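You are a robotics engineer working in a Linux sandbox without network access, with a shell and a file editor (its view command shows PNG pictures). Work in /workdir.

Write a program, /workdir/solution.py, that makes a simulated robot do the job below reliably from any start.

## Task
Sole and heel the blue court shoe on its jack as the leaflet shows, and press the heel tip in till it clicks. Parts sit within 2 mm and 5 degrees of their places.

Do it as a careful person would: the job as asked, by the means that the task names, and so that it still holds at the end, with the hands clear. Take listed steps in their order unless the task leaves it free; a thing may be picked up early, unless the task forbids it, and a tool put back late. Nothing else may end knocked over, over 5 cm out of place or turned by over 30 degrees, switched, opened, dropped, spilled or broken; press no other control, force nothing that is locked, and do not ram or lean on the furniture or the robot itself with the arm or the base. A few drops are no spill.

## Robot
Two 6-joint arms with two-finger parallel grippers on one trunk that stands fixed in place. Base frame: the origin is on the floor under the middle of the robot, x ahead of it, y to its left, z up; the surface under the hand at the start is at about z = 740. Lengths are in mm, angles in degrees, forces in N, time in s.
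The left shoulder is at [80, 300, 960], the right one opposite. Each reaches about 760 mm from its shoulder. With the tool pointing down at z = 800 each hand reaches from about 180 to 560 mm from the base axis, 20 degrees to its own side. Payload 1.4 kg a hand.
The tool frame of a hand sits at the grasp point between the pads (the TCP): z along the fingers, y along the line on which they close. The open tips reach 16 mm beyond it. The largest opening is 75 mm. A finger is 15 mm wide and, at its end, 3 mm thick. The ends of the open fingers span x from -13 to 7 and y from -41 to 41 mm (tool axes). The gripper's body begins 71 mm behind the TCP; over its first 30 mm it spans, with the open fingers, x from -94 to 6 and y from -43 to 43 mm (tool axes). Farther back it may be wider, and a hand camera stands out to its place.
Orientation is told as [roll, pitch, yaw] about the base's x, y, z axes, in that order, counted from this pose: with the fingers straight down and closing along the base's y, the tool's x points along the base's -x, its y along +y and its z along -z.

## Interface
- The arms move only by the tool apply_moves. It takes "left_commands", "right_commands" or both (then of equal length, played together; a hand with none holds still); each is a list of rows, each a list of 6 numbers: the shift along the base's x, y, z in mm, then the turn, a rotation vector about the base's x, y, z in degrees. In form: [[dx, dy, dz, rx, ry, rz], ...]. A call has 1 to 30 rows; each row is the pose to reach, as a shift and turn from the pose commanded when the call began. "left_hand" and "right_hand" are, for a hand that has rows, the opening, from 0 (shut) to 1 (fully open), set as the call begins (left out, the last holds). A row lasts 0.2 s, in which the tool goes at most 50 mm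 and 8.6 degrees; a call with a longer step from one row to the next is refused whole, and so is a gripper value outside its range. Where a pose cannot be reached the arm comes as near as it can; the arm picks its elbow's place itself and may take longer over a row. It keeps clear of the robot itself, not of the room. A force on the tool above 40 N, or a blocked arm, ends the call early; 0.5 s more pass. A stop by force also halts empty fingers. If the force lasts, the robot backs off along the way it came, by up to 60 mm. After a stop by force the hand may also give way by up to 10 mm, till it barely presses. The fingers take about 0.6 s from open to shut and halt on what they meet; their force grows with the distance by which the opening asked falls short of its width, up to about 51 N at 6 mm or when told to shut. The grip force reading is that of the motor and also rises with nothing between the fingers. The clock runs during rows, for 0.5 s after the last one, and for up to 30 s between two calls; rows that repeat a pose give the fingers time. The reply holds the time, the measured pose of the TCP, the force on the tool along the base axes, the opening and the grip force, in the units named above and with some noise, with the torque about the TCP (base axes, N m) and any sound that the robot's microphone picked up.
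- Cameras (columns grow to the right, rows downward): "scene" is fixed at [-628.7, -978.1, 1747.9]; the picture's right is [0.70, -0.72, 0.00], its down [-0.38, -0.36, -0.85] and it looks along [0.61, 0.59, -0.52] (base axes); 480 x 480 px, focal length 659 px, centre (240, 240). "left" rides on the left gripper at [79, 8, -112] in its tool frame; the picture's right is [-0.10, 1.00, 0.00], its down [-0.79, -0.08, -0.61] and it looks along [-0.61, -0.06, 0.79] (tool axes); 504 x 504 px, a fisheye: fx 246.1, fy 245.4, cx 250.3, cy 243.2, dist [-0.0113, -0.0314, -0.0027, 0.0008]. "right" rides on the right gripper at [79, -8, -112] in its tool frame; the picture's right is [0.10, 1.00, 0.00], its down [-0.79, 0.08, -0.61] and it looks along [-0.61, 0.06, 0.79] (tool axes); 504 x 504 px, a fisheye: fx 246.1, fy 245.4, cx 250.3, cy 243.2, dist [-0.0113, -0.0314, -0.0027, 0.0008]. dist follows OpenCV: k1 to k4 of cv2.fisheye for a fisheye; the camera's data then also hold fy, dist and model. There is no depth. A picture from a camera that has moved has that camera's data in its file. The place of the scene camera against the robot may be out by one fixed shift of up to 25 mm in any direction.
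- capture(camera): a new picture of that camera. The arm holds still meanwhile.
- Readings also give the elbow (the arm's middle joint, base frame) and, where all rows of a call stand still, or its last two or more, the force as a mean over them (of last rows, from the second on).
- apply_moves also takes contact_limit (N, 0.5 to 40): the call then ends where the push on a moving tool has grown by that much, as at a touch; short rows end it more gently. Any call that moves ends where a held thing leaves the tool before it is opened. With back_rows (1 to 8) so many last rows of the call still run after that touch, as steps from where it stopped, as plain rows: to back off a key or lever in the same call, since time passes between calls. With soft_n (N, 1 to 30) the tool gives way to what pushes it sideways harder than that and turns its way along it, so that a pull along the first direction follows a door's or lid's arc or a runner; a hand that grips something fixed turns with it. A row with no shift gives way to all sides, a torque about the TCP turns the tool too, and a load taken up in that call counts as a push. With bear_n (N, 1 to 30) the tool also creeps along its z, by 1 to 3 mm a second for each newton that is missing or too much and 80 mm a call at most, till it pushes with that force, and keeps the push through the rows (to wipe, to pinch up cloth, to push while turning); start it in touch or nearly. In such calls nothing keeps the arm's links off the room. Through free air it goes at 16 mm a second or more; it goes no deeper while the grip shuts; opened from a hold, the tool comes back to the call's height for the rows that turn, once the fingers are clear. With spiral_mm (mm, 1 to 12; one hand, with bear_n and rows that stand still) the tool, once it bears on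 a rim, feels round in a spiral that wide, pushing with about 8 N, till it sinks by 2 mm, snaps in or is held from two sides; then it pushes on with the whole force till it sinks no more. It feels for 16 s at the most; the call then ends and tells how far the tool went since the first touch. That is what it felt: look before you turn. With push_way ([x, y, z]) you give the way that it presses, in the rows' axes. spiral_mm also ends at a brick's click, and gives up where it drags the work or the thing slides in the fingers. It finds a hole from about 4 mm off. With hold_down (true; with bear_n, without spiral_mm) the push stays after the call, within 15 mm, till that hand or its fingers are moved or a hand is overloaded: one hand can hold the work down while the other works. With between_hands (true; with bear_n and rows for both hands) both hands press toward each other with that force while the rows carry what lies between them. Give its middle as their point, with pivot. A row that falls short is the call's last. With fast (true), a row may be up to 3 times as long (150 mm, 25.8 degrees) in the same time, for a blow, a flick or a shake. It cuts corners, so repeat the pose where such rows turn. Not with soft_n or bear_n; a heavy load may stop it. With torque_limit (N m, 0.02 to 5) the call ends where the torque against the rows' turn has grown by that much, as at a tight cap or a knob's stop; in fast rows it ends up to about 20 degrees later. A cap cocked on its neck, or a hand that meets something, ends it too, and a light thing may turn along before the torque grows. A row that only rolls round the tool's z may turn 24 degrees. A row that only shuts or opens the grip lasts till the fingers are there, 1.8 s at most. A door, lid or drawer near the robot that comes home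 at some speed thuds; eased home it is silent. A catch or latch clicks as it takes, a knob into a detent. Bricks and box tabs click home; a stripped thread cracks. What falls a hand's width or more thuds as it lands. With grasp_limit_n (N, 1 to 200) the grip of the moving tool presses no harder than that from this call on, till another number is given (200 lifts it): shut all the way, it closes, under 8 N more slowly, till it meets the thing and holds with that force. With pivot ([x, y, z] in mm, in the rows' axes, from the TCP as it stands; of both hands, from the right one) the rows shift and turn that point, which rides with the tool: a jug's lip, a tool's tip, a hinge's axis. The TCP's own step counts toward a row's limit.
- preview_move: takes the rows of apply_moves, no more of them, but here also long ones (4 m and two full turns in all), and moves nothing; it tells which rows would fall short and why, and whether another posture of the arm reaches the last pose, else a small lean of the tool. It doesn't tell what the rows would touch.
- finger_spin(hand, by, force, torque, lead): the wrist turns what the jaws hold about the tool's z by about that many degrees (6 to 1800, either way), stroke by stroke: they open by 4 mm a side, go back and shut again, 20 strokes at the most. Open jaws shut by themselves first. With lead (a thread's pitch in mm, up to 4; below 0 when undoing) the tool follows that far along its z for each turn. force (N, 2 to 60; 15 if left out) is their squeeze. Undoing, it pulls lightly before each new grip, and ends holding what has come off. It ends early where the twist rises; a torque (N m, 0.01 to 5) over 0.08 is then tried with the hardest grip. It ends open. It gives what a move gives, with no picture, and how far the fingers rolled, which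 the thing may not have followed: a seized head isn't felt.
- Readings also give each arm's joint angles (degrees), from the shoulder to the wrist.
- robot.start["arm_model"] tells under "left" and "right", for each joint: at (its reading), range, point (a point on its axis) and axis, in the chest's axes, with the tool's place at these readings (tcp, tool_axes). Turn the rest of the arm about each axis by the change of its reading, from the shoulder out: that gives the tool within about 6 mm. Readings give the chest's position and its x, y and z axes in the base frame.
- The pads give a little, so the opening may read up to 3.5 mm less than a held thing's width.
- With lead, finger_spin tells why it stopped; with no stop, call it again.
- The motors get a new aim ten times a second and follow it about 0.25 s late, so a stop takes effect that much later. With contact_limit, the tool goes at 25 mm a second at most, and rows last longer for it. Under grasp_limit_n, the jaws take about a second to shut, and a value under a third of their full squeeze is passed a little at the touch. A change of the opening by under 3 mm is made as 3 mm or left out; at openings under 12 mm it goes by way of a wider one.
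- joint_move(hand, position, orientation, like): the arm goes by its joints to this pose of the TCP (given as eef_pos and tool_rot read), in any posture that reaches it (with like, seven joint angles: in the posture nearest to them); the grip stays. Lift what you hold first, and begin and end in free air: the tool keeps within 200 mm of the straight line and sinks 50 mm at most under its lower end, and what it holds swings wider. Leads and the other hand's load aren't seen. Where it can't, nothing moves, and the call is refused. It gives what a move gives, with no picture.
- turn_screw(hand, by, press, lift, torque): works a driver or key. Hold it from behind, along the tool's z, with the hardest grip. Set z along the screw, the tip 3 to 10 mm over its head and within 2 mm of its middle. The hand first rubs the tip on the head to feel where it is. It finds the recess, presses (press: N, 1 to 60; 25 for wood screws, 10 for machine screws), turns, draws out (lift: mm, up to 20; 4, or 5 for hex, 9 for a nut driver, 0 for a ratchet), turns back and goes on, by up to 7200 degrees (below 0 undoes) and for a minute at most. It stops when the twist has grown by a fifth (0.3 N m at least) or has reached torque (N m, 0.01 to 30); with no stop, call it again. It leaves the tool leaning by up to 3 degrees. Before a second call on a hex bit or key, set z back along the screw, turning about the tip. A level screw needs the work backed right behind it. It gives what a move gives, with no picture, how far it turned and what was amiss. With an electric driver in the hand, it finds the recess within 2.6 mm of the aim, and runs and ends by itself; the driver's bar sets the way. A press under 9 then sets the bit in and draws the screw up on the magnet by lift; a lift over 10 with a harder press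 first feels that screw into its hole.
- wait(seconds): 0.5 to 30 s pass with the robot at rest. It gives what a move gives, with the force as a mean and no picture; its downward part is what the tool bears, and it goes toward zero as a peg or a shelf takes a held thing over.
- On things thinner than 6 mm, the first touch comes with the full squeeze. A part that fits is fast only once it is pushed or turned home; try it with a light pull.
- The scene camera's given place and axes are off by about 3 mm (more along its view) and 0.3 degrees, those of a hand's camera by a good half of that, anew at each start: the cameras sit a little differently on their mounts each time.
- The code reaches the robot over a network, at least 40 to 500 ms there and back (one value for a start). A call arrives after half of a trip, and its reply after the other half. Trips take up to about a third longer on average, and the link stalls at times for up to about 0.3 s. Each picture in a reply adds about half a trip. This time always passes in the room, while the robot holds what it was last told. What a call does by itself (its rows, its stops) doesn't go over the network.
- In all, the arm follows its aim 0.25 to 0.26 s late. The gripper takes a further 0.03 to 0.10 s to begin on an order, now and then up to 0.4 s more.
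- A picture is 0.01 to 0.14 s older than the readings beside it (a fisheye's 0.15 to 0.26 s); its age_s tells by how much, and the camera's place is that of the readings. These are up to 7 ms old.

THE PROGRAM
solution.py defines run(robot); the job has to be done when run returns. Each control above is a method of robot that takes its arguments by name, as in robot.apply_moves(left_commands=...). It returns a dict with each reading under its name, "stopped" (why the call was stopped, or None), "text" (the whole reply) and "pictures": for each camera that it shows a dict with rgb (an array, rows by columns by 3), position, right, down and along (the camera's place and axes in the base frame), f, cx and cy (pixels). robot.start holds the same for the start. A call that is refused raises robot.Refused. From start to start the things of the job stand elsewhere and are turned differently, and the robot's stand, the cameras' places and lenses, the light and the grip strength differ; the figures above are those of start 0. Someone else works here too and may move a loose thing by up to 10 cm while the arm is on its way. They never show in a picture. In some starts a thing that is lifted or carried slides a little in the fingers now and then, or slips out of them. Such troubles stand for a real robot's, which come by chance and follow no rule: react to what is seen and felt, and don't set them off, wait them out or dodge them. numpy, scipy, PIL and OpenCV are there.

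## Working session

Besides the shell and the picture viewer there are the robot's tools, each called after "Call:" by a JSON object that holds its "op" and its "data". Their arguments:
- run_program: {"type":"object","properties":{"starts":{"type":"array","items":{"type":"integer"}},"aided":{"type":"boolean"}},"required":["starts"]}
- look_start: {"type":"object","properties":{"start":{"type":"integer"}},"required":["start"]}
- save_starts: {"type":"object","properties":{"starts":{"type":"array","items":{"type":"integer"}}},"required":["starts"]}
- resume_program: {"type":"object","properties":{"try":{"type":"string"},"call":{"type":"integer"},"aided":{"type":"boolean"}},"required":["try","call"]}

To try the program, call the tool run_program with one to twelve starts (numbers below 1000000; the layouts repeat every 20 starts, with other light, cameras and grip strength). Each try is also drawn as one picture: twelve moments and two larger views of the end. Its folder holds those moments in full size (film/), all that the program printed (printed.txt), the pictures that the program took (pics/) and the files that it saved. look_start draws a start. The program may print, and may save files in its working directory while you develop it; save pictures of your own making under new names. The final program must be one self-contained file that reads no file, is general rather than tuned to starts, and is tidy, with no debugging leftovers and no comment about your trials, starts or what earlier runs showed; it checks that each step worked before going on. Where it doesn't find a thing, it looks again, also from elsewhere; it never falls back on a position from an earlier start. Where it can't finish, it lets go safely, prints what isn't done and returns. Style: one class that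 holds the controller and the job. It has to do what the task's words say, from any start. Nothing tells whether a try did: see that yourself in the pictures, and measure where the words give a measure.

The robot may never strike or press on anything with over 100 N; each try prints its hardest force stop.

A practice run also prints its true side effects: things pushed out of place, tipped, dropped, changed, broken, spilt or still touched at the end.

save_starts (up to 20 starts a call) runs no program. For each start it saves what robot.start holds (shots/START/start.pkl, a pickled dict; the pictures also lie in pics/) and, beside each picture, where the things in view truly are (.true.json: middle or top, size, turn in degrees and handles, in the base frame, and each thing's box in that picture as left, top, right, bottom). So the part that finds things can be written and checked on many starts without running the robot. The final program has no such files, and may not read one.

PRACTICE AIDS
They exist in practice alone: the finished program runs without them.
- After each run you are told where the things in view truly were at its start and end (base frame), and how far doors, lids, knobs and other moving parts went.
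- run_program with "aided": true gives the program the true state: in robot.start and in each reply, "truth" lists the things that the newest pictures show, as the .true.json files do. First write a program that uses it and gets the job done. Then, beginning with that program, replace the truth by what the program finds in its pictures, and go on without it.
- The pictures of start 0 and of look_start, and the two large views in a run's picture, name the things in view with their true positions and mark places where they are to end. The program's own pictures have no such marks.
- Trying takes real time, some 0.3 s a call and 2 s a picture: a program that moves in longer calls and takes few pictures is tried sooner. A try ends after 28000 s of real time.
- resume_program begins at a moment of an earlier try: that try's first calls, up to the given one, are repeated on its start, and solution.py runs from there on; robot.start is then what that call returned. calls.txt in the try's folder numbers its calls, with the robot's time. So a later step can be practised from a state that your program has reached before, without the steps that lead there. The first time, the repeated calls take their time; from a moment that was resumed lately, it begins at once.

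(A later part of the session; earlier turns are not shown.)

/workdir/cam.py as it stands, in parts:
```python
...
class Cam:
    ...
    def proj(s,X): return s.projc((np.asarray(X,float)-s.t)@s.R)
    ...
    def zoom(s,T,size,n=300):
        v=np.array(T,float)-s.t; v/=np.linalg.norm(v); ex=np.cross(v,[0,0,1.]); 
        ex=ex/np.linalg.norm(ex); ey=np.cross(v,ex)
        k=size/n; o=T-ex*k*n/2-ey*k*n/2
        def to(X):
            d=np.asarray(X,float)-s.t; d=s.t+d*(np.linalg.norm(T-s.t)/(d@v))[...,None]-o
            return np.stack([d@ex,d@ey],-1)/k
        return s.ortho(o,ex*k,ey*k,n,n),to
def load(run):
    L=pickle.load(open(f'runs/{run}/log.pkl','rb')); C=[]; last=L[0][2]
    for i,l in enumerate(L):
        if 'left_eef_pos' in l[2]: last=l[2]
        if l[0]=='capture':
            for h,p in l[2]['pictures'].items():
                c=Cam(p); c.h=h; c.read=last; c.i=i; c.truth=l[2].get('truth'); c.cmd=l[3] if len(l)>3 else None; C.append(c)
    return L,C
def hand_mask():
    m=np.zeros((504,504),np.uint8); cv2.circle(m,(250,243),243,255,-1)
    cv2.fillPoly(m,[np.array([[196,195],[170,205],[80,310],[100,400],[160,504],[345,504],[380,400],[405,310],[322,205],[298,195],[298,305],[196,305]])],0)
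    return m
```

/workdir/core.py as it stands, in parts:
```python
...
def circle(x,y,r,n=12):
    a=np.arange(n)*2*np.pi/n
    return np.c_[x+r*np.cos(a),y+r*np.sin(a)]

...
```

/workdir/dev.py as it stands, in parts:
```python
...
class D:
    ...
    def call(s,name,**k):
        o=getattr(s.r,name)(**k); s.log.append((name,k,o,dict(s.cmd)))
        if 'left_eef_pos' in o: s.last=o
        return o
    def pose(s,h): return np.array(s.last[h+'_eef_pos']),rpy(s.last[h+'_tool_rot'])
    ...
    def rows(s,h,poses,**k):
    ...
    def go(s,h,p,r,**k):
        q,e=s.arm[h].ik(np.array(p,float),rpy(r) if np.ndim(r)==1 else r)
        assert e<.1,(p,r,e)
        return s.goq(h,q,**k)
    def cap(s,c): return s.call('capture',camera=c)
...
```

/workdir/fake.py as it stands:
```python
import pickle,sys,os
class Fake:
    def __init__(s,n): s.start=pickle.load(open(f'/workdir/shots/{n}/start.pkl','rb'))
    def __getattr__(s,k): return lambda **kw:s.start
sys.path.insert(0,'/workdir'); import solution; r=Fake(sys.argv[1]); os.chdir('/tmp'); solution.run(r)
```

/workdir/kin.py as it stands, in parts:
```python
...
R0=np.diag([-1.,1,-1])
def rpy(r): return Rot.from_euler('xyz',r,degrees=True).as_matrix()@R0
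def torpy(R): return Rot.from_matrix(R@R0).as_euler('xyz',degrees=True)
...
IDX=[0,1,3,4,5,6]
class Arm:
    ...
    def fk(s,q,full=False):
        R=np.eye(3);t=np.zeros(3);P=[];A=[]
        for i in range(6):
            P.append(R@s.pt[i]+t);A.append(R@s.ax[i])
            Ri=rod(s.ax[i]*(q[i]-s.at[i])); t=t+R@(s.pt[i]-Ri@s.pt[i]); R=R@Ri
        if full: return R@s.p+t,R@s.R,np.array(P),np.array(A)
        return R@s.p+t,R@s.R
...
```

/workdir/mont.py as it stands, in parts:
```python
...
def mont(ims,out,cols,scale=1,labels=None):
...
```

```bash
cd /workdir; cat runs/008*/printed.txt
```

```text
[-4.4 -4.4 -2.4]
zero [0. 0. 0.] [0. 0. 0.] [0. 0. 0.] [ 35.3  37.6  62.2  59.1 104.   32.8]
zero [0. 0. 0.] [0. 0. 0.] [0. 0. 0.] [ 35.3  37.6  62.2  59.1 104.   32.8]
zero [0. 0. 0.] [0. 0. 0.] [0. 0. 0.] [ 35.3  37.7  62.2  59.1 104.   32.8]
zero [0. 0. 0.] [0.  0.1 0. ] [0. 0. 0.] [ 35.3  37.7  62.2  59.1 104.   32.8]
zero [0. 0. 0.] [0.  0.1 0. ] [0. 0. 0.] [ 35.3  37.7  62.2  59.1 104.   32.8]
x [0.7 0.  0. ] [1.1 1.3 0. ] [ 0.  -0.   0.1] [ 35.3  38.1  61.5  59.4 104.   32.7]
x [1.4 0.  0. ] [ 2.2  1.7 -0.1] [ 0.09 -0.    0.04] [ 35.3  38.3  61.2  59.4 104.   32.8]
x [2.1 0.  0. ] [ 2.8  2.2 -0.7] [ 0.09 -0.    0.04] [ 35.3  38.5  60.9  59.5 104.   32.8]
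x [2.8 0.  0. ] [ 4.1  2.3 -0.5] [ 0.09 -0.1   0.04] [ 35.2  38.8  60.5  59.6 104.   32.7]
x [3.5 0.  0. ] [ 4.1  2.4 -0.4] [ 0.09 -0.1   0.04] [ 35.2  38.8  60.5  59.6 104.   32.7]
x [4.2 0.  0. ] [ 5.2  3.5 -0.2] [ 0.09 -0.1   0.04] [ 35.2  39.1  59.9  59.7 104.   32.7]
x [3.5 0.  0. ] [5.6 3.3 0. ] [ 0.18 -0.2  -0.01] [ 35.2  39.1  59.9  59.7 104.   32.7]
x [2.8 0.  0. ] [5.6 3.3 0. ] [ 0.18 -0.2  -0.01] [ 35.2  39.1  59.9  59.7 104.   32.7]
x [2.1 0.  0. ] [5.3 3.7 0. ] [ 0.18 -0.2   0.09] [ 35.3  39.1  59.9  59.7 104.   32.7]
x [1.4 0.  0. ] [ 5.   3.4 -0.4] [ 0.09 -0.1   0.04] [ 35.3  39.1  60.   59.7 104.   32.7]
x [0.7 0.  0. ] [ 3.3  3.1 -2.5] [-0.09  0.2   0.16] [ 35.3  39.1  60.4  59.7 104.1  32.8]
x [0. 0. 0.] [ 2.9  2.4 -3.5] [-0.18  0.3   0.12] [ 35.3  39.1  60.6  59.7 104.   32.8]
x [-0.7  0.   0. ] [ 2.6  2.6 -3.6] [-0.27  0.4   0.07] [ 35.3  39.1  60.6  59.7 104.1  32.8]
x [-1.4  0.   0. ] [ 1.4  1.9 -6.4] [-0.45  0.7   0.09] [ 35.3  39.1  61.2  59.5 104.1  32.8]
x [-2.1  0.   0. ] [ 0.5  1.5 -7.5] [-0.55  0.8   0.15] [ 35.4  39.   61.5  59.5 104.1  32.8]
x [-2.8  0.   0. ] [ 0.   1.4 -7.7] [-0.64  0.9   0.11] [ 35.4  39.   61.6  59.5 104.1  32.8]
x [-2.1  0.   0. ] [-0.1  1.7 -8. ] [-0.64  0.9   0.21] [ 35.5  39.   61.6  59.5 104.1  32.8]
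x [-1.4  0.   0. ] [ 0.   1.7 -8.1] [-0.64  0.9   0.21] [ 35.5  39.   61.6  59.5 104.1  32.8]
x [-0.7  0.   0. ] [ 0.   1.7 -8. ] [-0.64  0.9   0.21] [ 35.5  39.   61.6  59.5 104.1  32.8]
x [0. 0. 0.] [ 0.2  1.4 -8. ] [-0.64  0.9   0.11] [ 35.4  39.   61.6  59.5 104.1  32.8]
y [0.  0.7 0. ] [ 1.2  2.2 -6.4] [-0.45  0.6   0.19] [ 35.4  39.1  61.2  59.5 104.1  32.8]
y [0.  1.4 0. ] [ 1.7  3.3 -3.7] [-0.27  0.4   0.17] [ 35.5  39.   60.7  59.7 104.1  32.8]
y [0.  2.1 0. ] [ 1.6  3.5 -3.9] [-0.27  0.4   0.17] [ 35.5  39.1  60.7  59.7 104.1  32.8]
y [0.  2.8 0. ] [ 1.6  3.6 -3.8] [-0.27  0.4   0.17] [ 35.5  39.1  60.7  59.7 104.1  32.8]
y [0.  3.5 0. ] [ 2.   4.9 -2.9] [-0.18  0.2   0.22] [ 35.6  39.1  60.4  59.8 104.1  32.9]
y [0.  4.2 0. ] [ 2.5  5.5 -0.5] [0.  0.  0.2] [ 35.6  39.1  59.9  60.  104.1  33. ]
y [0.  3.5 0. ] [ 2.5  5.5 -0.4] [0.  0.  0.2] [ 35.6  39.1  59.9  60.  104.1  33. ]
y [0.  2.8 0. ] [ 2.5  5.4 -0.3] [0.  0.  0.2] [ 35.6  39.1  59.9  60.  104.1  33. ]
y [0.  2.1 0. ] [ 2.7  4.9 -0.4] [ 0.  -0.   0.1] [ 35.5  39.1  60.   60.  104.1  32.9]
y [0.  1.4 0. ] [ 2.5  5.2 -0.7] [0.  0.  0.2] [ 35.6  39.1  60.   60.  104.1  33. ]
y [0.  0.7 0. ] [ 2.4  4.3 -1. ] [-0.09  0.1   0.16] [ 35.5  39.1  60.1  60.  104.1  32.9]
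y [0. 0. 0.] [ 1.3  3.4 -3.8] [-0.27  0.4   0.07] [ 35.5  39.   60.7  59.8 104.1  33. ]
y [ 0.  -0.7  0. ] [ 1.   2.6 -5.6] [-0.45  0.6  -0.01] [ 35.4  39.   61.1  59.7 104.1  32.9]
y [ 0.  -1.4  0. ] [ 1.   2.6 -5.6] [-0.45  0.6  -0.01] [ 35.4  39.   61.1  59.7 104.1  32.9]
y [ 0.  -2.1  0. ] [ 0.3  1.5 -7.1] [-0.54  0.8   0.05] [ 35.4  39.   61.5  59.6 104.1  32.9]
y [ 0.  -2.8  0. ] [ 0.5  1.4 -7.2] [-0.54  0.8   0.05] [ 35.4  39.   61.5  59.5 104.1  32.9]
y [ 0.  -2.1  0. ] [ 0.5  1.3 -7.1] [-0.54  0.8   0.05] [ 35.4  39.   61.5  59.5 104.1  32.9]
y [ 0.  -1.4  0. ] [ 0.5  1.5 -7.2] [-0.54  0.8   0.05] [ 35.4  39.   61.5  59.5 104.1  32.9]
y [ 0.  -0.7  0. ] [ 0.5  1.5 -7.1] [-0.54  0.8   0.05] [ 35.4  39.   61.5  59.5 104.1  32.9]
y [0. 0. 0.] [ 0.3  1.8 -7.1] [-0.54  0.8   0.05] [ 35.4  39.   61.4  59.5 104.1  32.9]
z [0.  0.  0.7] [ 1.1  2.5 -5.7] [-0.45  0.6   0.09] [ 35.5  39.   61.2  59.6 104.1  32.9]
z [0.  0.  1.4] [ 1.   2.7 -5.6] [-0.45  0.6   0.09] [ 35.5  39.   61.2  59.6 104.1  32.9]
z [0.  0.  2.1] [ 1.2  2.6 -4.1] [-0.36  0.5   0.03] [ 35.4  39.   60.8  59.9 104.1  32.9]
z [0.  0.  2.8] [ 1.1  2.8 -3.6] [-0.36  0.5   0.13] [ 35.5  39.   60.7  60.  104.1  32.9]
z [0.  0.  3.5] [ 1.3  3.1 -2.8] [-0.36  0.5   0.13] [ 35.5  39.   60.5  60.1 104.1  32.9]
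z [0.  0.  4.2] [ 1.3  3.1 -1.7] [-0.36  0.4   0.13] [ 35.5  39.   60.2  60.3 104.1  32.9]
z [0.  0.  3.5] [ 1.3  3.1 -1.6] [-0.27  0.4   0.17] [ 35.5  39.   60.2  60.3 104.1  32.9]
z [0.  0.  2.8] [ 1.3  3.2 -1.6] [-0.27  0.4   0.17] [ 35.5  39.   60.2  60.3 104.1  32.9]
z [0.  0.  2.1] [ 1.3  3.3 -1.6] [-0.27  0.4   0.17] [ 35.5  39.   60.2  60.3 104.1  32.9]
z [0.  0.  1.4] [ 1.3  3.3 -1.6] [-0.27  0.4   0.17] [ 35.5  39.   60.3  60.2 104.1  32.9]
z [0.  0.  0.7] [ 1.3  3.3 -1.6] [-0.27  0.4   0.17] [ 35.5  39.   60.3  60.2 104.1  32.9]
z [0. 0. 0.] [ 1.6  3.2 -2.5] [-0.27  0.3   0.07] [ 35.5  39.   60.5  59.9 104.1  32.9]
z [ 0.   0.  -0.7] [ 1.3  3.7 -3. ] [-0.27  0.3   0.17] [ 35.5  39.   60.6  59.8 104.1  32.9]
z [ 0.   0.  -1.4] [ 1.7  3.4 -3.7] [-0.27  0.4   0.07] [ 35.5  39.   60.8  59.7 104.1  32.9]
z [ 0.   0.  -2.1] [ 0.6  2.8 -6.3] [-0.45  0.6   0.09] [ 35.5  39.   61.4  59.4 104.1  32.9]
z [ 0.   0.  -2.8] [ 0.8  3.  -6.3] [-0.45  0.5   0.09] [ 35.5  39.   61.4  59.3 104.1  32.9]
z [ 0.   0.  -2.1] [ 0.8  3.  -6.4] [-0.45  0.5   0.09] [ 35.5  39.   61.4  59.3 104.1  32.9]
z [ 0.   0.  -1.4] [ 1.   2.6 -6.5] [-0.45  0.6   0.09] [ 35.5  39.   61.4  59.3 104.1  32.9]
z [ 0.   0.  -0.7] [ 0.9  2.8 -6.3] [-0.45  0.5   0.09] [ 35.5  39.   61.4  59.3 104.1  32.9]
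z [0. 0. 0.] [ 0.9  2.8 -6.3] [-0.45  0.5   0.09] [ 35.5  39.   61.4  59.3 104.1  32.9]
```

```bash
cd /workdir
cat > /tmp/m.py <<'E'
import sys; sys.path.insert(0,'/workdir')
from cam import *; from mont import mont
L,C=load('006_start17'); print(len(C)); 
c=C[0]; print({k:v for k,v in c.p.items() if k!='rgb'})
mont([(255*(c.rgb/255.)**.6).astype(np.uint8) for c in C[:6]],'v/a.png',3,1,[c.h for c in C[:6]])
for c in C[:6]: print(c.h,c.read['left_eef_pos'],c.read['left_tool_rot'],c.read['right_eef_pos'],c.read['right_tool_rot'])
for s in range(0,20,3):
    d=pickle.load(open(f'shots/{s}/start.pkl','rb')); print(d['chest position'],d['arm_model']['left']['point'][0],d['pictures']['left']['f'],d['pictures']['left']['cx'],d['pictures']['left']['dist'])
E
python3 /tmp/m.py
```

```text
10
{'position': array([ 300.6,  310.6, 1069.2]), 'right': array([0.0943, 0.9953, 0.0218]), 'down': array([ 0.6728, -0.0798,  0.7355]), 'along': array([ 0.7338, -0.0547, -0.6772]), 'f': 246.1, 'cx': 250.3, 'cy': 243.2, 'fy': 245.4, 'dist': array([-0.0113, -0.0314, -0.0027,  0.0008]), 'model': 'fisheye', 'age_s': 0.251}
left [398.5, 303.5, 972.4] [0.3, -9.8, 0.1] [417.6, 7.0, 947.6] [0.0, -20.3, 0.3]
left [398.7, 303.4, 972.6] [0.3, -9.8, 0.1] [417.8, 7.1, 947.7] [0.0, -20.4, 0.0]
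left [319.1, 115.0, 955.2] [-0.5, -59.8, -58.6] [417.8, 7.3, 947.6] [0.0, -20.4, 0.1]
left [319.0, 115.0, 955.1] [-0.5, -59.8, -58.6] [417.8, 7.4, 947.5] [0.0, -20.4, 0.1]
left [298.2, 103.7, 980.5] [0.4, -45.4, -60.0] [398.1, -11.3, 947.4] [0.0, -10.4, -0.1]
left [298.2, 103.6, 980.7] [0.4, -45.4, -60.0] [398.3, -11.5, 947.2] [0.1, -10.3, 0.0]
[0.1, 0.3, 959.7] [60.0, 300.0, -40.9] 246.1 250.3 [-0.0113 -0.0314 -0.0027  0.0008]
[-0.2, -0.1, 960.0] [60.0, 300.0, -40.9] 246.1 250.3 [-0.0113 -0.0314 -0.0027  0.0008]
[0.1, -0.1, 959.9] [60.0, 300.0, -40.9] 246.1 250.3 [-0.0113 -0.0314 -0.0027  0.0008]
[-0.1, 0.0, 959.9] [60.0, 300.0, -40.9] 246.1 250.3 [-0.0113 -0.0314 -0.0027  0.0008]
[-0.0, -0.2, 960.0] [60.0, 300.0, -40.9] 246.1 250.3 [-0.0113 -0.0314 -0.0027  0.0008]
[0.0, 0.1, 959.8] [60.0, 300.0, -40.9] 246.1 250.3 [-0.0113 -0.0314 -0.0027  0.0008]
[-0.1, -0.0, 960.1] [60.0, 300.0, -40.9] 246.1 250.3 [-0.0113 -0.0314 -0.0027  0.0008]
```

View /workdir/v/a.png

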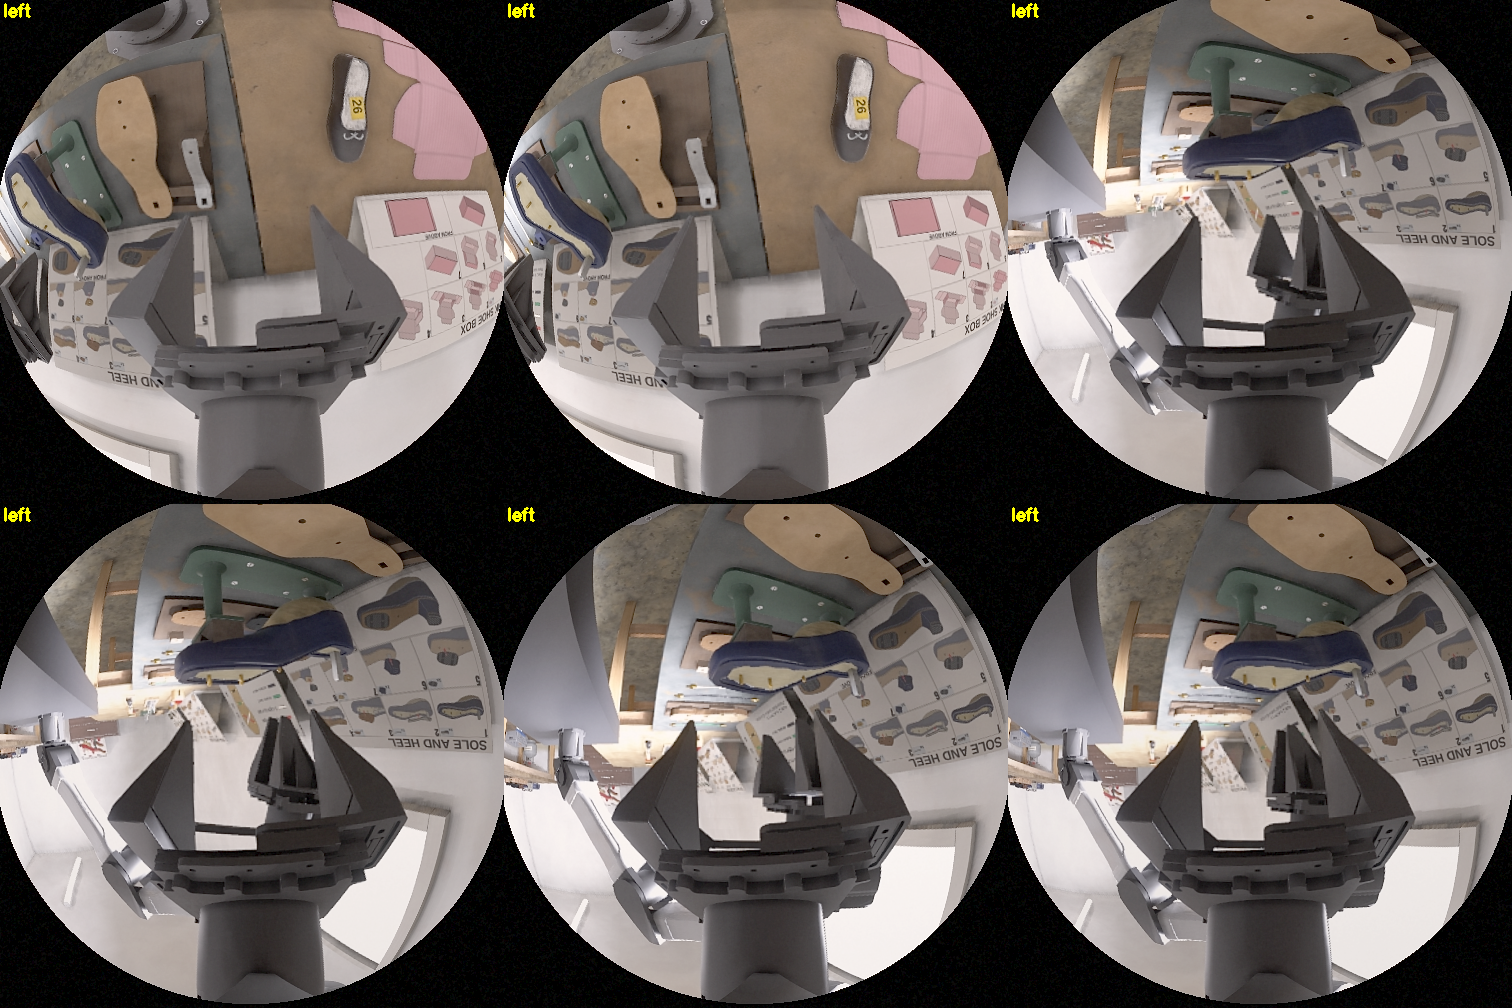

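```bash
cd /workdir; cat > /tmp/m.py <<'E'
import sys; sys.path.insert(0,'/workdir')
from cam import *; from mont import mont
ims=[]
for run in ('004_start17','003_start3','005_start17'):
  L,C=load(run)
  for i,c in enumerate(C):
    o='left' if c.h=='right' else 'right'
    p,R=np.array(c.read[o+'_eef_pos']),rpy(c.read[o+'_tool_rot']); T=p+R@[30,0,-100]; Tc=p+R@[79,0,-112]
    u=c.proj(Tc); d=np.linalg.norm(T-c.t)
    if 0<u[0]<503 and 0<u[1]<503 and hand_mask()[int(u[1]),int(u[0])] and d<480 and np.hypot(*(u-250))<215:
        im,to=c.zoom(T,300,375); im=np.ascontiguousarray((255*(im/255.)**.6).astype(np.uint8))
        for X in ([79,0,-112],[0,0,0],[-44,0,-166]): cv2.circle(im,tuple(to(p+R@X).round().astype(int)),3,(255,0,0),-1)
        ims.append((d,im,f'{run[:3]} {i} {d:.0f}'))
ims.sort(key=lambda a:a[0]); print(len(ims))
mont([a[1] for a in ims[:8]],'v/a.png',4,1,[a[2] for a in ims[:8]])
E
python3 /tmp/m.py; ls runs/006_start17/film
```

```text
1
00_0s.png
01_7s.png
02_7s.png
03_12s.png
04_21s.png
05_27s.png
06_27s.png
07_33s.png
08_40s.png
09_47s.png
10_47s.png
11_52s.png
```

View /workdir/v/a.png

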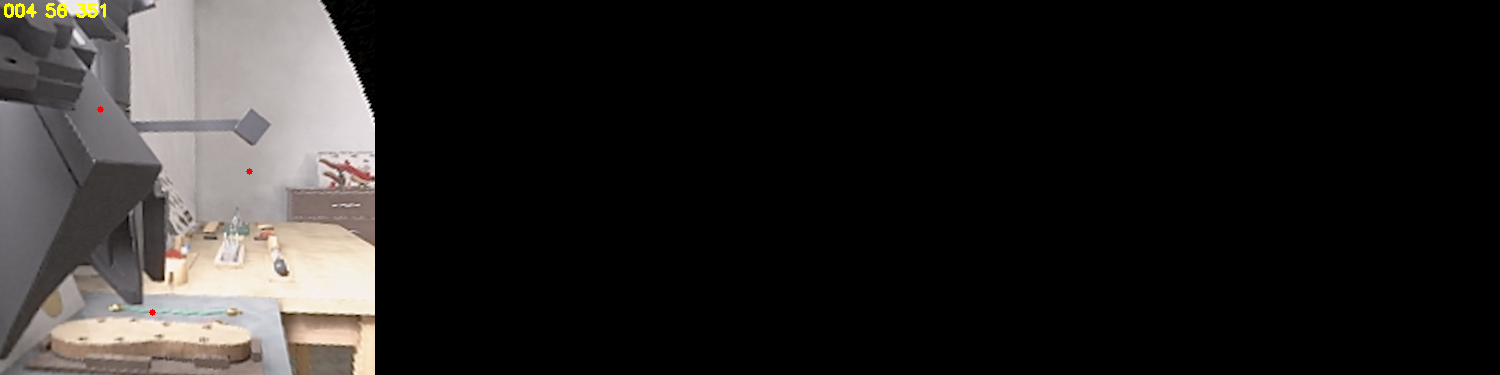

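View /workdir/runs/008_start17/film.png

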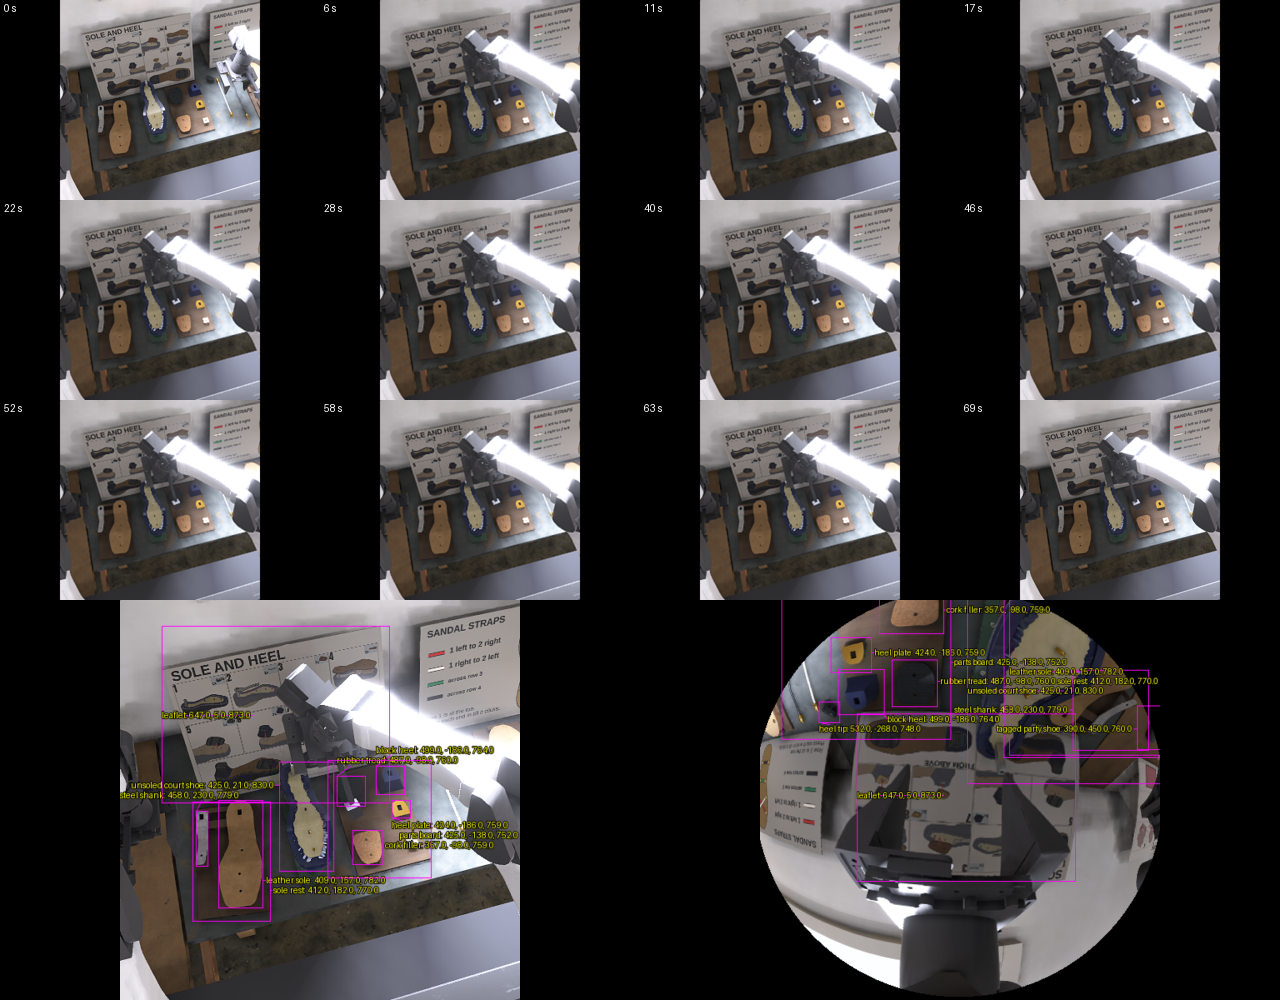

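```bash
cd /workdir; df -h . | tail -1; python3 - <<'E'
import json,glob
S={}
for s in range(20):
    for c in ('scene','left','right'):
        for t in json.load(open(f'/workdir/shots/{s}/pics/000_{c}.true.json'))['things']: S.setdefault(t['name'],{})[s]=t
for n,v in S.items():
    if any(k in n for k in ('sole','shank','cork f','tread','heel')) and 'sandal' not in n and 'unsoled' not in n: continue
    import numpy as np
    c=np.array([t['centre'] for t in v.values()]); t=list(v.values())[0]
    print(n,len(v),c.min(0),c.max(0),t.get('size'),t.get('yaw'),t.get('foot_top_z'))
for n in S:
    if 'unsoled' in n or 'leaflet' in n or n=='parts board': print(n,{s:tuple(int(x) for x in t['centre'])+(int(t['yaw']),) for s,t in S[n].items()})
E
```

```text
/dev/vda        252G  1.6G   80G   2% /
white strap end 20 [ 297. -404.  746.] [ 623. -204.  746.] [12.0, 12.0, 26.0] -90.0 [739.0, 753.0]
white strap 20 [ 385. -405.  744.] [ 564. -205.  744.] None None None
tagged party shoe 17 [340. 350. 760.] [490. 500. 760.] [167.0, 60.0, 40.0] -2.0 [740.0, 780.0]
parts board 11 [ 364. -221.  752.] [ 517. -134.  752.] [156.0, 240.0, 24.0] -87.0 [740.0, 764.0]
black strap 20 [ 385. -464.  743.] [ 535. -264.  743.] None None None
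black strap end 20 [ 274. -464.  746.] [ 596. -264.  746.] [12.0, 12.0, 26.0] -90.0 [739.0, 753.0]
cork sandal sole 10 [ 385. -469.  760.] [ 535. -369.  760.] [246.0, 90.0, 24.0] 0.0 [748.0, 772.0]
pink shoe box right lid wing 1 [399. 464. 741.] [399. 464. 741.] None None None
unsoled court shoe 6 [425. -79. 830.] [525. 121. 830.] [237.0, 83.0, 132.0] -180.0 [764.0, 896.0]
pink shoe box right back ear 1 [297. 449. 741.] [297. 449. 741.] None None None
pink shoe box right inner wall 2 [248. 426. 741.] [298. 426. 741.] None None None
pink shoe box right wall top 1 [298. 460. 741.] [298. 460. 741.] None None None
parts board {0: (417, -180, 752, -87), 1: (366, -215, 752, -95), 3: (407, -221, 752, -93), 5: (364, -181, 752, -91), 7: (475, -188, 752, -90), 8: (425, -188, 752, -90), 10: (375, -188, 752, -90), 11: (463, -134, 752, -90), 16: (425, -138, 752, -90), 18: (517, -172, 752, -88), 19: (365, -173, 752, -94)}
unsoled court shoe {3: (425, -79, 830, -180), 4: (525, 71, 830, -180), 6: (525, 71, 830, -180), 9: (425, 121, 830, -180), 14: (425, 121, 830, -180), 15: (475, 121, 830, -180)}
```

```bash
cd /workdir; cat > solution.py <<'E'
import sys,time; sys.path.insert(0,'/workdir')
from dev import *
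np.set_printoptions(suppress=True,precision=1,linewidth=250)
def run(robot):
    t0=time.time(); print('begin',time.strftime('%X'))
    d=D(robot); d.shoe=(425,21); h='right'; a=d.arm[h]
    J=lambda:np.array(d.last[h+'_joint angles'])[IDX]
    d.go(h,[450,-150,950],[0,-20,0]); q0=d.q[h].copy(); print(J()-np.degrees(q0))
    for j,n in ((5,1),(4,1),(3,1),(3,3)):
        j0=J(); q1=d.q[h].copy(); out=[]
        for i in range(1,15):
            d.rows(h,[a.fk(q1+np.radians(.15*i)*np.eye(6)[j])]*n); out.append(J()-j0)
        print('joint',j+1,n); print(np.array(out).T)
    print('moves',time.time()-t0,d.last['clock']); t0=time.time()
    for i in range(4): d.cap(h)
    print('pics',time.time()-t0)
    p,R=d.pose(h)
    for k in (0,1,2,3,2,1):
        o=d.call('joint_move',hand=h,position=list(p+[k,0,0]),orientation=list(torpy(R))); print(k,d.pose(h)[0]-p,o['clock'])
    print(o['text'])
    print('end',time.strftime('%X'))
E
python3 fake.py 17 | tail -1
```

```text
end 00:57:47
```

Call:
{"op": "run_program", "data": {"starts": [0,12,4], "aided": true}}

```text
start 0: the program ran to its end; ended at 58 s after 67 calls; force stops 0; side effects: none; picture: runs/009_start0/film.png
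truly, at the start (base frame, mm): steel shank middle [457.0, 172.0, 779.0], turned 178.0 degrees; leather sole middle [415.0, 94.0, 782.0], turned 178.0 degrees; cork filler middle [347.0, -144.0, 759.0], turned -177.0 degrees; rubber tread middle [477.0, -137.0, 760.0], turned -177.0 degrees; block heel middle [493.0, -225.0, 764.0], turned -177.0 degrees; heel plate middle [419.0, -228.0, 759.0], turned -177.0 degrees; heel tip middle [321.0, -311.0, 750.0], turned -155.0 degrees; white strap end middle [347.0, -354.0, 746.0], turned -90.0 degrees; white strap middle [435.0, -355.0, 744.0]; tagged party shoe middle [390.0, 400.0, 760.0], turned -2.0 degrees; parts board middle [417.0, -180.0, 752.0], turned -87.0 degrees; black strap middle [435.0, -414.0, 743.0]; black strap end middle [324.0, -414.0, 746.0], turned -90.0 degrees; white strap end middle [523.0, -354.0, 746.0], turned -90.0 degrees; sole rest middle [416.0, 120.0, 770.0], turned 178.0 degrees; black strap end middle [546.0, -414.0, 746.0], turned -90.0 degrees
truly, at the end (base frame, mm): steel shank middle [457.0, 172.0, 779.0], turned 178.0 degrees; leather sole middle [415.0, 94.0, 782.0], turned 178.0 degrees; cork filler middle [347.0, -144.0, 759.0], turned -177.0 degrees; rubber tread middle [477.0, -137.0, 760.0], turned -177.0 degrees; block heel middle [493.0, -225.0, 764.0], turned -177.0 degrees; heel plate middle [419.0, -228.0, 759.0], turned -177.0 degrees; heel tip middle [321.0, -311.0, 750.0], turned -155.0 degrees; tagged party shoe middle [390.0, 400.0, 760.0], turned -2.0 degrees; unsoled court shoe middle [425.0, -29.0, 830.0], turned -180.0 degrees; parts board middle [417.0, -180.0, 752.0], turned -87.0 degrees; sole rest middle [416.0, 120.0, 770.0], turned 178.0 degrees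; pink shoe box right lid wing middle [399.0, 514.0, 741.0], turned to 0.0 degrees (shut 90.0, open 0.0); pink shoe box right back ear middle [297.0, 499.0, 741.0], turned to 0.0 degrees (shut 90.0, open 0.0); leaflet middle [646.0, -30.0, 873.0], turned -90.0 degrees; pink shoe box right inner wall middle [198.0, 426.0, 741.0], turned to 0.0 degrees (shut 90.0, open 0.0); white strap middle [435.0, -355.0, 744.0]
truly, parts that move: pink shoe box right lid wing turns from 90 (shut) to 0 (open) degrees: 0 at the start, 0 to 0 on the way, 0 at the end; pink shoe box right back ear turns from 90 (shut) to 0 (open) degrees: 0 at the start, 0 to 0 on the way, 0 at the end; pink shoe box right inner wall turns from 90 (shut) to 0 (open) degrees: 0 at the start, 0 to 0 on the way, 0 at the end
-0.4 -0.4 -0.4 -0.4 -0.4 -0.4 -0.4 -0.4 -0.4 -0.4]
 [ 0.   0.   0.   0.   0.   0.   0.   0.   0.   0.   0.   0.   0.   0. ]
 [ 0.   0.   0.   0.   0.   0.   0.   0.   0.   0.   0.   0.   0.   0. ]
 [ 0.   0.   0.4  0.4  0.5  0.9  0.9  0.9  1.2  1.2  1.6  1.6  1.6  1.9]]
joint 5 1
[[ 0.   0.   0.1  0.1  0.1  0.1  0.1  0.1  0.1  0.1  0.1  0.1  0.1  0.1]
 [ 0.1  0.1  0.1  0.1  0.1  0.   0.1  0.   0.   0.   0.   0.   0.   0. ]
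 [ 0.  -0.1 -0.1 -0.1 -0.1 -0.1 -0.1 -0.1 -0.1 -0.1 -0.1 -0.1 -0.2 -0.2]
 [ 0.   0.1  0.1  0.1  0.1  0.1  0.1  0.1  0.1  0.1  0.1  0.1  0.1  0.1]
 [ 0.   0.6  0.6  0.6  1.   1.   1.   1.3  1.3  1.6  1.6  2.   2.   2. ]
 [ 0.   0.3  0.4  0.4  0.3  0.3  0.3  0.3  0.3  0.3  0.3  0.3  0.3  0.3]]
joint 4 1
[[ 0.   0.   0.   0.   0.   0.1  0.1  0.   0.1  0.1  0.1  0.1  0.   0. ]
 [ 0.   0.   0.   0.   0.   0.   0.   0.   0.   0.   0.   0.   0.   0. ]
 [ 0.   0.1  0.   0.   0.   0.   0.   0.   0.   0.   0.   0.  -0.1 -0.1]
 [ 0.   0.   0.4  0.4  0.4  0.7  0.7  0.7  1.   1.   1.3  1.3  1.7  1.7]
 [ 0.   0.   0.1  0.1  0.1  0.2  0.2  0.2  0.3  0.3  0.4  0.4  0.4  0.4]
 [ 0.   0.   0.   0.   0.   0.   0.   0.   0.   0.   0.   0.   0.   0. ]]
joint 4 3
[[ 0.   0.   0.   0.1  0.1  0.1  0.1  0.1  0.1  0.1  0.1  0.1  0.2  0.2]
 [ 0.   0.   0.   0.   0.   0.   0.   0.   0.   0.   0.  -0.1  0.   0. ]
 [ 0.   0.   0.  -0.1  0.   0.   0.   0.  -0.2 -0.2 -0.2 -0.2 -0.2 -0.2]
 [ 0.   0.3  0.3  0.7  0.7  0.9  0.9  0.9  1.7  1.7  1.7  1.7  2.3  2.3]
 [ 0.   0.   0.   0.   0.   0.   0.   0.   0.   0.   0.   0.   0.   0. ]
 [ 0.   0.   0.   0.   0.   0.   0.   0.   0.   0.   0.   0.   0.   0. ]]
moves 46.159762144088745 52.4
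pics 4.193840265274048
0 [ 0.1 -0.3 -0.1] 53.6
1 [ 0.2 -0.3  0. ] 54.6
2 [ 0.5 -0.8  0.1] 55.4
3 [ 1.2 -0.2  0.5] 56.1
2 [1.  0.3 0.6] 56.9
1 [1.1 0.  0.6] 57.7
clock: 57.7
left_eef_pos: [399.6, 301.0, 885.2]
left_tool_rot: [0.2, -0.6, -0.2]
left_wrist_force: [0.3, -0.3, -0.5]
left_ft_torque: [-0.03, 0.04, 0.02]
left_opening: 75.0
left_finger_force: 0.2
left_joint angles: [0.0, 26.7, 0.0, 93.2, 59.5, 90.2, -0.3]
left_elbow: [199.1, 300.0, 1196.0]
right_eef_pos: [432.5, -159.9, 941.0]
right_tool_rot: [-2.4, -16.4, -1.6]
right_wrist_force: [0.2, -0.2, -0.9]
right_ft_torque: [0.0, 0.02, -0.02]
right_opening: 75.0
right_finger_force: 0.1
right_joint angles: [21.8, 23.8, 0.0, 83.8, 58.2, 98.6, 22.6]
right_elbow: [178.1, -252.9, 1202.1]
chest position: [0.1, 0.3, 959.7]
chest axes: [[1.0, 0.0, 0.0], [0.0, 1.0, 0.0], [0.0, 0.0, 1.0]]
end 00:59:54

start 12: the program ran to its end; ended at 74 s after 67 calls; force stops 0; side effects: none; picture: runs/009_start12/film.png
truly, at the start (base frame, mm): steel shank middle [408.0, 238.0, 779.0], turned -180.0 degrees; leather sole middle [368.0, 159.0, 782.0], turned -180.0 degrees; cork filler middle [301.0, -84.0, 759.0], turned -177.0 degrees; rubber tread middle [431.0, -78.0, 760.0], turned -177.0 degrees; block heel middle [447.0, -165.0, 764.0], turned -177.0 degrees; heel plate middle [373.0, -169.0, 759.0], turned -177.0 degrees; heel tip middle [416.0, -281.0, 748.0], turned 3.0 degrees; white strap middle [385.0, -305.0, 744.0]; white strap end middle [473.0, -304.0, 746.0], turned -90.0 degrees; black strap middle [385.0, -364.0, 743.0]; white strap end middle [297.0, -304.0, 746.0], turned -90.0 degrees; black strap end middle [496.0, -364.0, 746.0], turned -90.0 degrees; sole rest middle [368.0, 184.0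, 770.0], turned -180.0 degrees; black strap end middle [274.0, -364.0, 746.0], turned -90.0 degrees; tagged party shoe middle [340.0, 450.0, 760.0], turned -2.0 degrees; cork sandal sole middle [385.0, -469.0, 760.0], turned 0.0 degrees
truly, at the end (base frame, mm): steel shank middle [408.0, 238.0, 779.0], turned -180.0 degrees; leather sole middle [368.0, 159.0, 782.0], turned -180.0 degrees; cork filler middle [301.0, -84.0, 759.0], turned -177.0 degrees; rubber tread middle [431.0, -78.0, 760.0], turned -177.0 degrees; block heel middle [447.0, -165.0, 764.0], turned -177.0 degrees; heel plate middle [373.0, -169.0, 759.0], turned -177.0 degrees; heel tip middle [416.0, -281.0, 748.0], turned 3.0 degrees; sole rest middle [368.0, 184.0, 770.0], turned -180.0 degrees; tagged party shoe middle [340.0, 450.0, 760.0], turned -2.0 degrees; parts board middle [371.0, -121.0, 752.0], turned -87.0 degrees; unsoled court shoe middle [375.0, 21.0, 830.0], turned -180.0 degrees; white strap end middle [473.0, -304.0, 746.0], turned -90.0 degrees; white strap middle [385.0, -305.0, 744.0]; leaflet middle [596.0, 20.0, 873.0], turned -90.0 degrees; white strap end middle [297.0, -304.0, 746.0], turned -90.0 degrees; black strap end middle [496.0, -364.0, 746.0], turned -90.0 degrees
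  -0.1  0.   0.   0.  -0.1 -0.1 -0.1 -0.1 -0.1 -0.1]
 [ 0.  -0.2 -0.4 -0.4 -0.6 -0.6 -0.6 -0.6 -0.6 -0.6 -0.6 -0.6 -0.6 -0.7]
 [ 0.   0.  -0.3 -0.3  0.1  0.1  0.1 -0.1 -0.1 -0.1 -0.1 -0.1 -0.1 -0.1]
 [ 0.   0.1  0.2  0.2  0.2  0.2  0.2  0.2  0.2  0.2  0.3  0.3  0.4  0.4]
 [ 0.   0.3  0.4  0.4  0.8  0.8  0.8  1.2  1.2  1.2  1.6  1.6  2.   2. ]]
joint 5 1
[[ 0.   0.   0.1  0.1  0.   0.1  0.1  0.1  0.   0.1  0.   0.   0.   0.1]
 [ 0.   0.   0.   0.   0.   0.   0.   0.   0.   0.   0.   0.   0.   0. ]
 [ 0.   0.   0.   0.   0.   0.   0.   0.   0.   0.   0.   0.   0.   0. ]
 [ 0.   0.  -0.2 -0.2 -0.2 -0.2 -0.2 -0.2 -0.2 -0.2 -0.2 -0.2 -0.2 -0.2]
 [ 0.   0.   0.4  0.4  0.4  1.   1.   1.   0.9  1.5  1.5  1.5  1.5  2.1]
 [ 0.   0.   0.3  0.3  0.3  0.3  0.3  0.3  0.3  0.3  0.3  0.2  0.3  0.3]]
joint 4 1
[[ 0.   0.   0.   0.  -0.1 -0.1 -0.1 -0.1  0.   0.   0.   0.   0.   0. ]
 [ 0.  -0.1 -0.1 -0.1 -0.1  0.  -0.1 -0.1 -0.1 -0.1 -0.1 -0.1 -0.1 -0.1]
 [ 0.   0.   0.   0.   0.   0.   0.   0.   0.   0.   0.   0.   0.   0. ]
 [ 0.   0.5  0.5  0.5  0.7  0.7  0.7  1.1  1.1  1.2  1.2  1.9  1.9  1.9]
 [ 0.   0.   0.   0.  -0.1 -0.1 -0.1 -0.1 -0.1 -0.1 -0.1  0.   0.   0. ]
 [ 0.   0.   0.   0.   0.   0.   0.   0.   0.   0.   0.   0.   0.   0. ]]
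joint 4 3
[[0.  0.  0.  0.  0.  0.  0.  0.  0.1 0.1 0.1 0.1 0.1 0.1]
 [0.  0.  0.  0.  0.  0.  0.  0.  0.  0.  0.  0.  0.  0. ]
 [0.1 0.1 0.1 0.1 0.1 0.1 0.1 0.1 0.1 0.1 0.1 0.1 0.1 0.1]
 [0.  0.5 0.5 0.7 0.7 0.7 0.8 0.8 1.5 1.6 1.6 1.8 1.8 1.9]
 [0.  0.  0.  0.  0.  0.  0.  0.  0.1 0.1 0.1 0.1 0.1 0.1]
 [0.  0.  0.  0.  0.  0.  0.  0.  0.  0.  0.  0.  0.  0. ]]
moves 56.62080383300781 66.2
pics 4.838988304138184
0 [ 0.2 -0.4 -0.2] 69.1
1 [ 0.2 -0.4 -0.3] 70.1
2 [ 0.6 -1.  -0.4] 71.1
3 [ 0.6 -1.  -0.5] 72.1
2 [ 0.6 -1.  -0.4] 73.2
1 [ 0.6 -0.7 -0.3] 74.2
clock: 74.2
left_eef_pos: [397.6, 301.0, 886.2]
left_tool_rot: [-0.3, -0.2, 0.0]
left_wrist_force: [-0.1, -0.6, -0.7]
left_ft_torque: [0.02, 0.0, 0.01]
left_opening: 75.1
left_finger_force: 0.0
left_joint angles: [-0.3, 26.6, 0.0, 93.1, 60.1, 89.7, -0.3]
left_elbow: [197.9, 300.8, 1196.1]
right_eef_pos: [435.5, -160.1, 939.9]
right_tool_rot: [-3.5, -17.1, -1.1]
right_wrist_force: [-0.3, -0.5, -0.1]
right_ft_torque: [-0.03, 0.03, 0.02]
right_opening: 75.1
right_finger_force: 0.0
right_joint angles: [22.1, 24.2, 0.0, 83.6, 57.8, 99.8, 22.5]
right_elbow: [178.9, -252.1, 1200.9]
chest position: [-0.0, -0.2, 960.0]
chest axes: [[1.0, 0.0, 0.0], [0.0, 1.0, 0.0], [0.0, 0.0, 1.0]]
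end 01:00:06

start 4: the program ran to its end; ended at 56 s after 67 calls; force stops 0; side effects: none; picture: runs/009_start4/film.png
truly, at the start (base frame, mm): steel shank middle [542.0, 294.0, 779.0], turned -179.0 degrees; leather sole middle [504.0, 215.0, 782.0], turned -179.0 degrees; cork filler middle [454.0, -49.0, 759.0], turned -179.0 degrees; rubber tread middle [584.0, -47.0, 760.0], turned -179.0 degrees; block heel middle [399.0, -215.0, 756.0], turned -2.0 degrees; heel plate middle [523.0, -136.0, 759.0], turned -179.0 degrees; heel tip middle [557.0, -231.0, 748.0], turned -108.0 degrees; black strap end middle [424.0, -314.0, 746.0], turned -90.0 degrees; white strap end middle [447.0, -254.0, 746.0], turned -90.0 degrees; sole rest middle [504.0, 240.0, 770.0], turned -179.0 degrees; black strap middle [535.0, -314.0, 743.0]; white strap middle [535.0, -255.0, 744.0]; cork sandal sole middle [535.0, -419.0, 760.0], turned 0.0 degrees; tagged party shoe middle [490.0, 500.0, 760.0], turned -2.0 degrees; white strap end middle [623.0, -254.0, 746.0], turned -89.0 degrees; unsoled court shoe middle [525.0, 71.0, 830.0], turned -180.0 degrees
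truly, at the end (base frame, mm): steel shank middle [542.0, 294.0, 779.0], turned -179.0 degrees; leather sole middle [504.0, 215.0, 782.0], turned -179.0 degrees; cork filler middle [454.0, -49.0, 759.0], turned -179.0 degrees; rubber tread middle [584.0, -47.0, 760.0], turned -179.0 degrees; block heel middle [399.0, -215.0, 756.0], turned -2.0 degrees; heel plate middle [523.0, -136.0, 759.0], turned -179.0 degrees; heel tip middle [557.0, -231.0, 748.0], turned -108.0 degrees; sole rest middle [504.0, 240.0, 770.0], turned -179.0 degrees; white strap end middle [447.0, -254.0, 746.0], turned -90.0 degrees; parts board middle [523.0, -88.0, 752.0], turned -89.0 degrees; white strap middle [535.0, -255.0, 744.0]; black strap end middle [424.0, -314.0, 746.0], turned -90.0 degrees; tagged party shoe middle [490.0, 500.0, 760.0], turned -2.0 degrees; unsoled court shoe middle [525.0, 71.0, 830.0], turned -180.0 degrees; black strap middle [535.0, -314.0, 743.0]; pink shoe box right inner wall middle [298.0, 526.0, 741.0], turned to 0.0 degrees (shut 90.0, open 0.0)
truly, parts that move: pink shoe box right inner wall turns from 90 (shut) to 0 (open) degrees: 0 at the start, 0 to 0 on the way, 0 at the end
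0.5 -0.3 -0.3 -0.3 -0.3 -0.4 -0.3 -0.3 -0.3]
 [ 0.   0.   0.2  0.1  0.1  0.1 -0.2 -0.2  0.   0.   0.  -0.1 -0.1 -0.1]
 [ 0.   0.   0.1  0.1  0.1  0.1  0.1  0.1  0.   0.   0.   0.1  0.   0. ]
 [ 0.   0.   0.4  0.7  0.7  0.7  0.9  0.9  1.1  1.1  1.1  1.6  1.6  1.6]]
joint 5 1
[[ 0.   0.   0.   0.   0.   0.  -0.1  0.   0.   0.   0.   0.1  0.   0. ]
 [ 0.   0.   0.   0.   0.   0.   0.   0.   0.   0.   0.   0.   0.   0. ]
 [ 0.   0.   0.   0.  -0.1 -0.1 -0.1  0.   0.   0.   0.  -0.1 -0.1 -0.1]
 [ 0.   0.   0.   0.   0.   0.   0.  -0.2 -0.2 -0.2 -0.2  0.1  0.1  0. ]
 [ 0.3  0.3  0.5  0.5  0.5  0.5  0.7  1.3  1.3  1.3  1.3  1.9  1.9  1.9]
 [ 0.2  0.2  0.4  0.4  0.4  0.4  0.5  0.5  0.6  0.6  0.6  0.6  0.6  0.6]]
joint 4 1
[[ 0.   0.   0.   0.   0.   0.   0.1  0.   0.   0.   0.   0.   0.   0. ]
 [ 0.   0.   0.   0.   0.   0.   0.   0.   0.   0.   0.   0.   0.   0. ]
 [ 0.   0.   0.   0.1  0.1  0.1  0.1  0.1  0.1  0.1  0.1  0.1  0.1  0.1]
 [ 0.1  0.1  0.2  0.2  0.2  0.3  0.8  0.8  1.1  1.1  1.4  1.4  1.7  1.7]
 [ 0.   0.   0.1  0.1  0.1  0.2  0.3  0.3  0.3  0.3  0.3  0.3  0.3  0.3]
 [ 0.   0.   0.   0.   0.  -0.1  0.   0.   0.   0.   0.   0.   0.   0. ]]
joint 4 3
[[ 0.   0.   0.   0.   0.1  0.   0.   0.1  0.1  0.1  0.1  0.1  0.1  0.1]
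 [ 0.   0.  -0.1 -0.1 -0.1 -0.1 -0.1 -0.1 -0.1 -0.1 -0.1 -0.1 -0.1 -0.1]
 [ 0.   0.   0.   0.   0.   0.   0.   0.   0.   0.   0.   0.   0.  -0.1]
 [ 0.3  0.5  0.5  0.7  0.7  0.8  0.8  1.6  1.6  1.6  1.6  1.7  1.7  2.5]
 [ 0.   0.   0.   0.   0.   0.   0.   0.   0.   0.   0.1  0.   0.   0.1]
 [ 0.   0.   0.   0.   0.   0.   0.   0.   0.   0.   0.   0.   0.   0. ]]
moves 44.480937480926514 51.2
pics 4.148185729980469
0 [ 0.2 -0.4 -0.1] 52.3
1 [ 0.2 -0.4 -0.1] 53.0
2 [ 0.9 -0.4  0.3] 53.8
3 [ 0.9 -0.4  0.4] 54.6
2 [ 1.  -0.4  0.4] 55.3
1 [ 0.8 -0.1  0.5] 56.1
clock: 56.1
left_eef_pos: [396.4, 299.5, 886.3]
left_tool_rot: [0.5, 0.1, -0.6]
left_wrist_force: [0.0, -0.3, 0.5]
left_ft_torque: [0.01, -0.02, 0.01]
left_opening: 74.9
left_finger_force: 0.1
left_joint angles: [0.4, 26.7, 0.0, 93.1, 60.4, 90.5, -0.2]
left_elbow: [197.8, 299.1, 1196.0]
right_eef_pos: [432.9, -160.8, 940.4]
right_tool_rot: [-3.6, -16.5, -1.0]
right_wrist_force: [-0.8, -0.3, 0.8]
right_ft_torque: [-0.03, -0.03, 0.0]
right_opening: 74.9
right_finger_force: 0.1
right_joint angles: [22.1, 24.2, 0.0, 83.5, 58.5, 99.8, 22.5]
right_elbow: [179.1, -251.9, 1200.9]
chest position: [-0.1, 0.0, 959.9]
chest axes: [[1.0, 0.0, 0.0], [0.0, 1.0, 0.0], [0.0, 0.0, 1.0]]
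end 00:59:53
```

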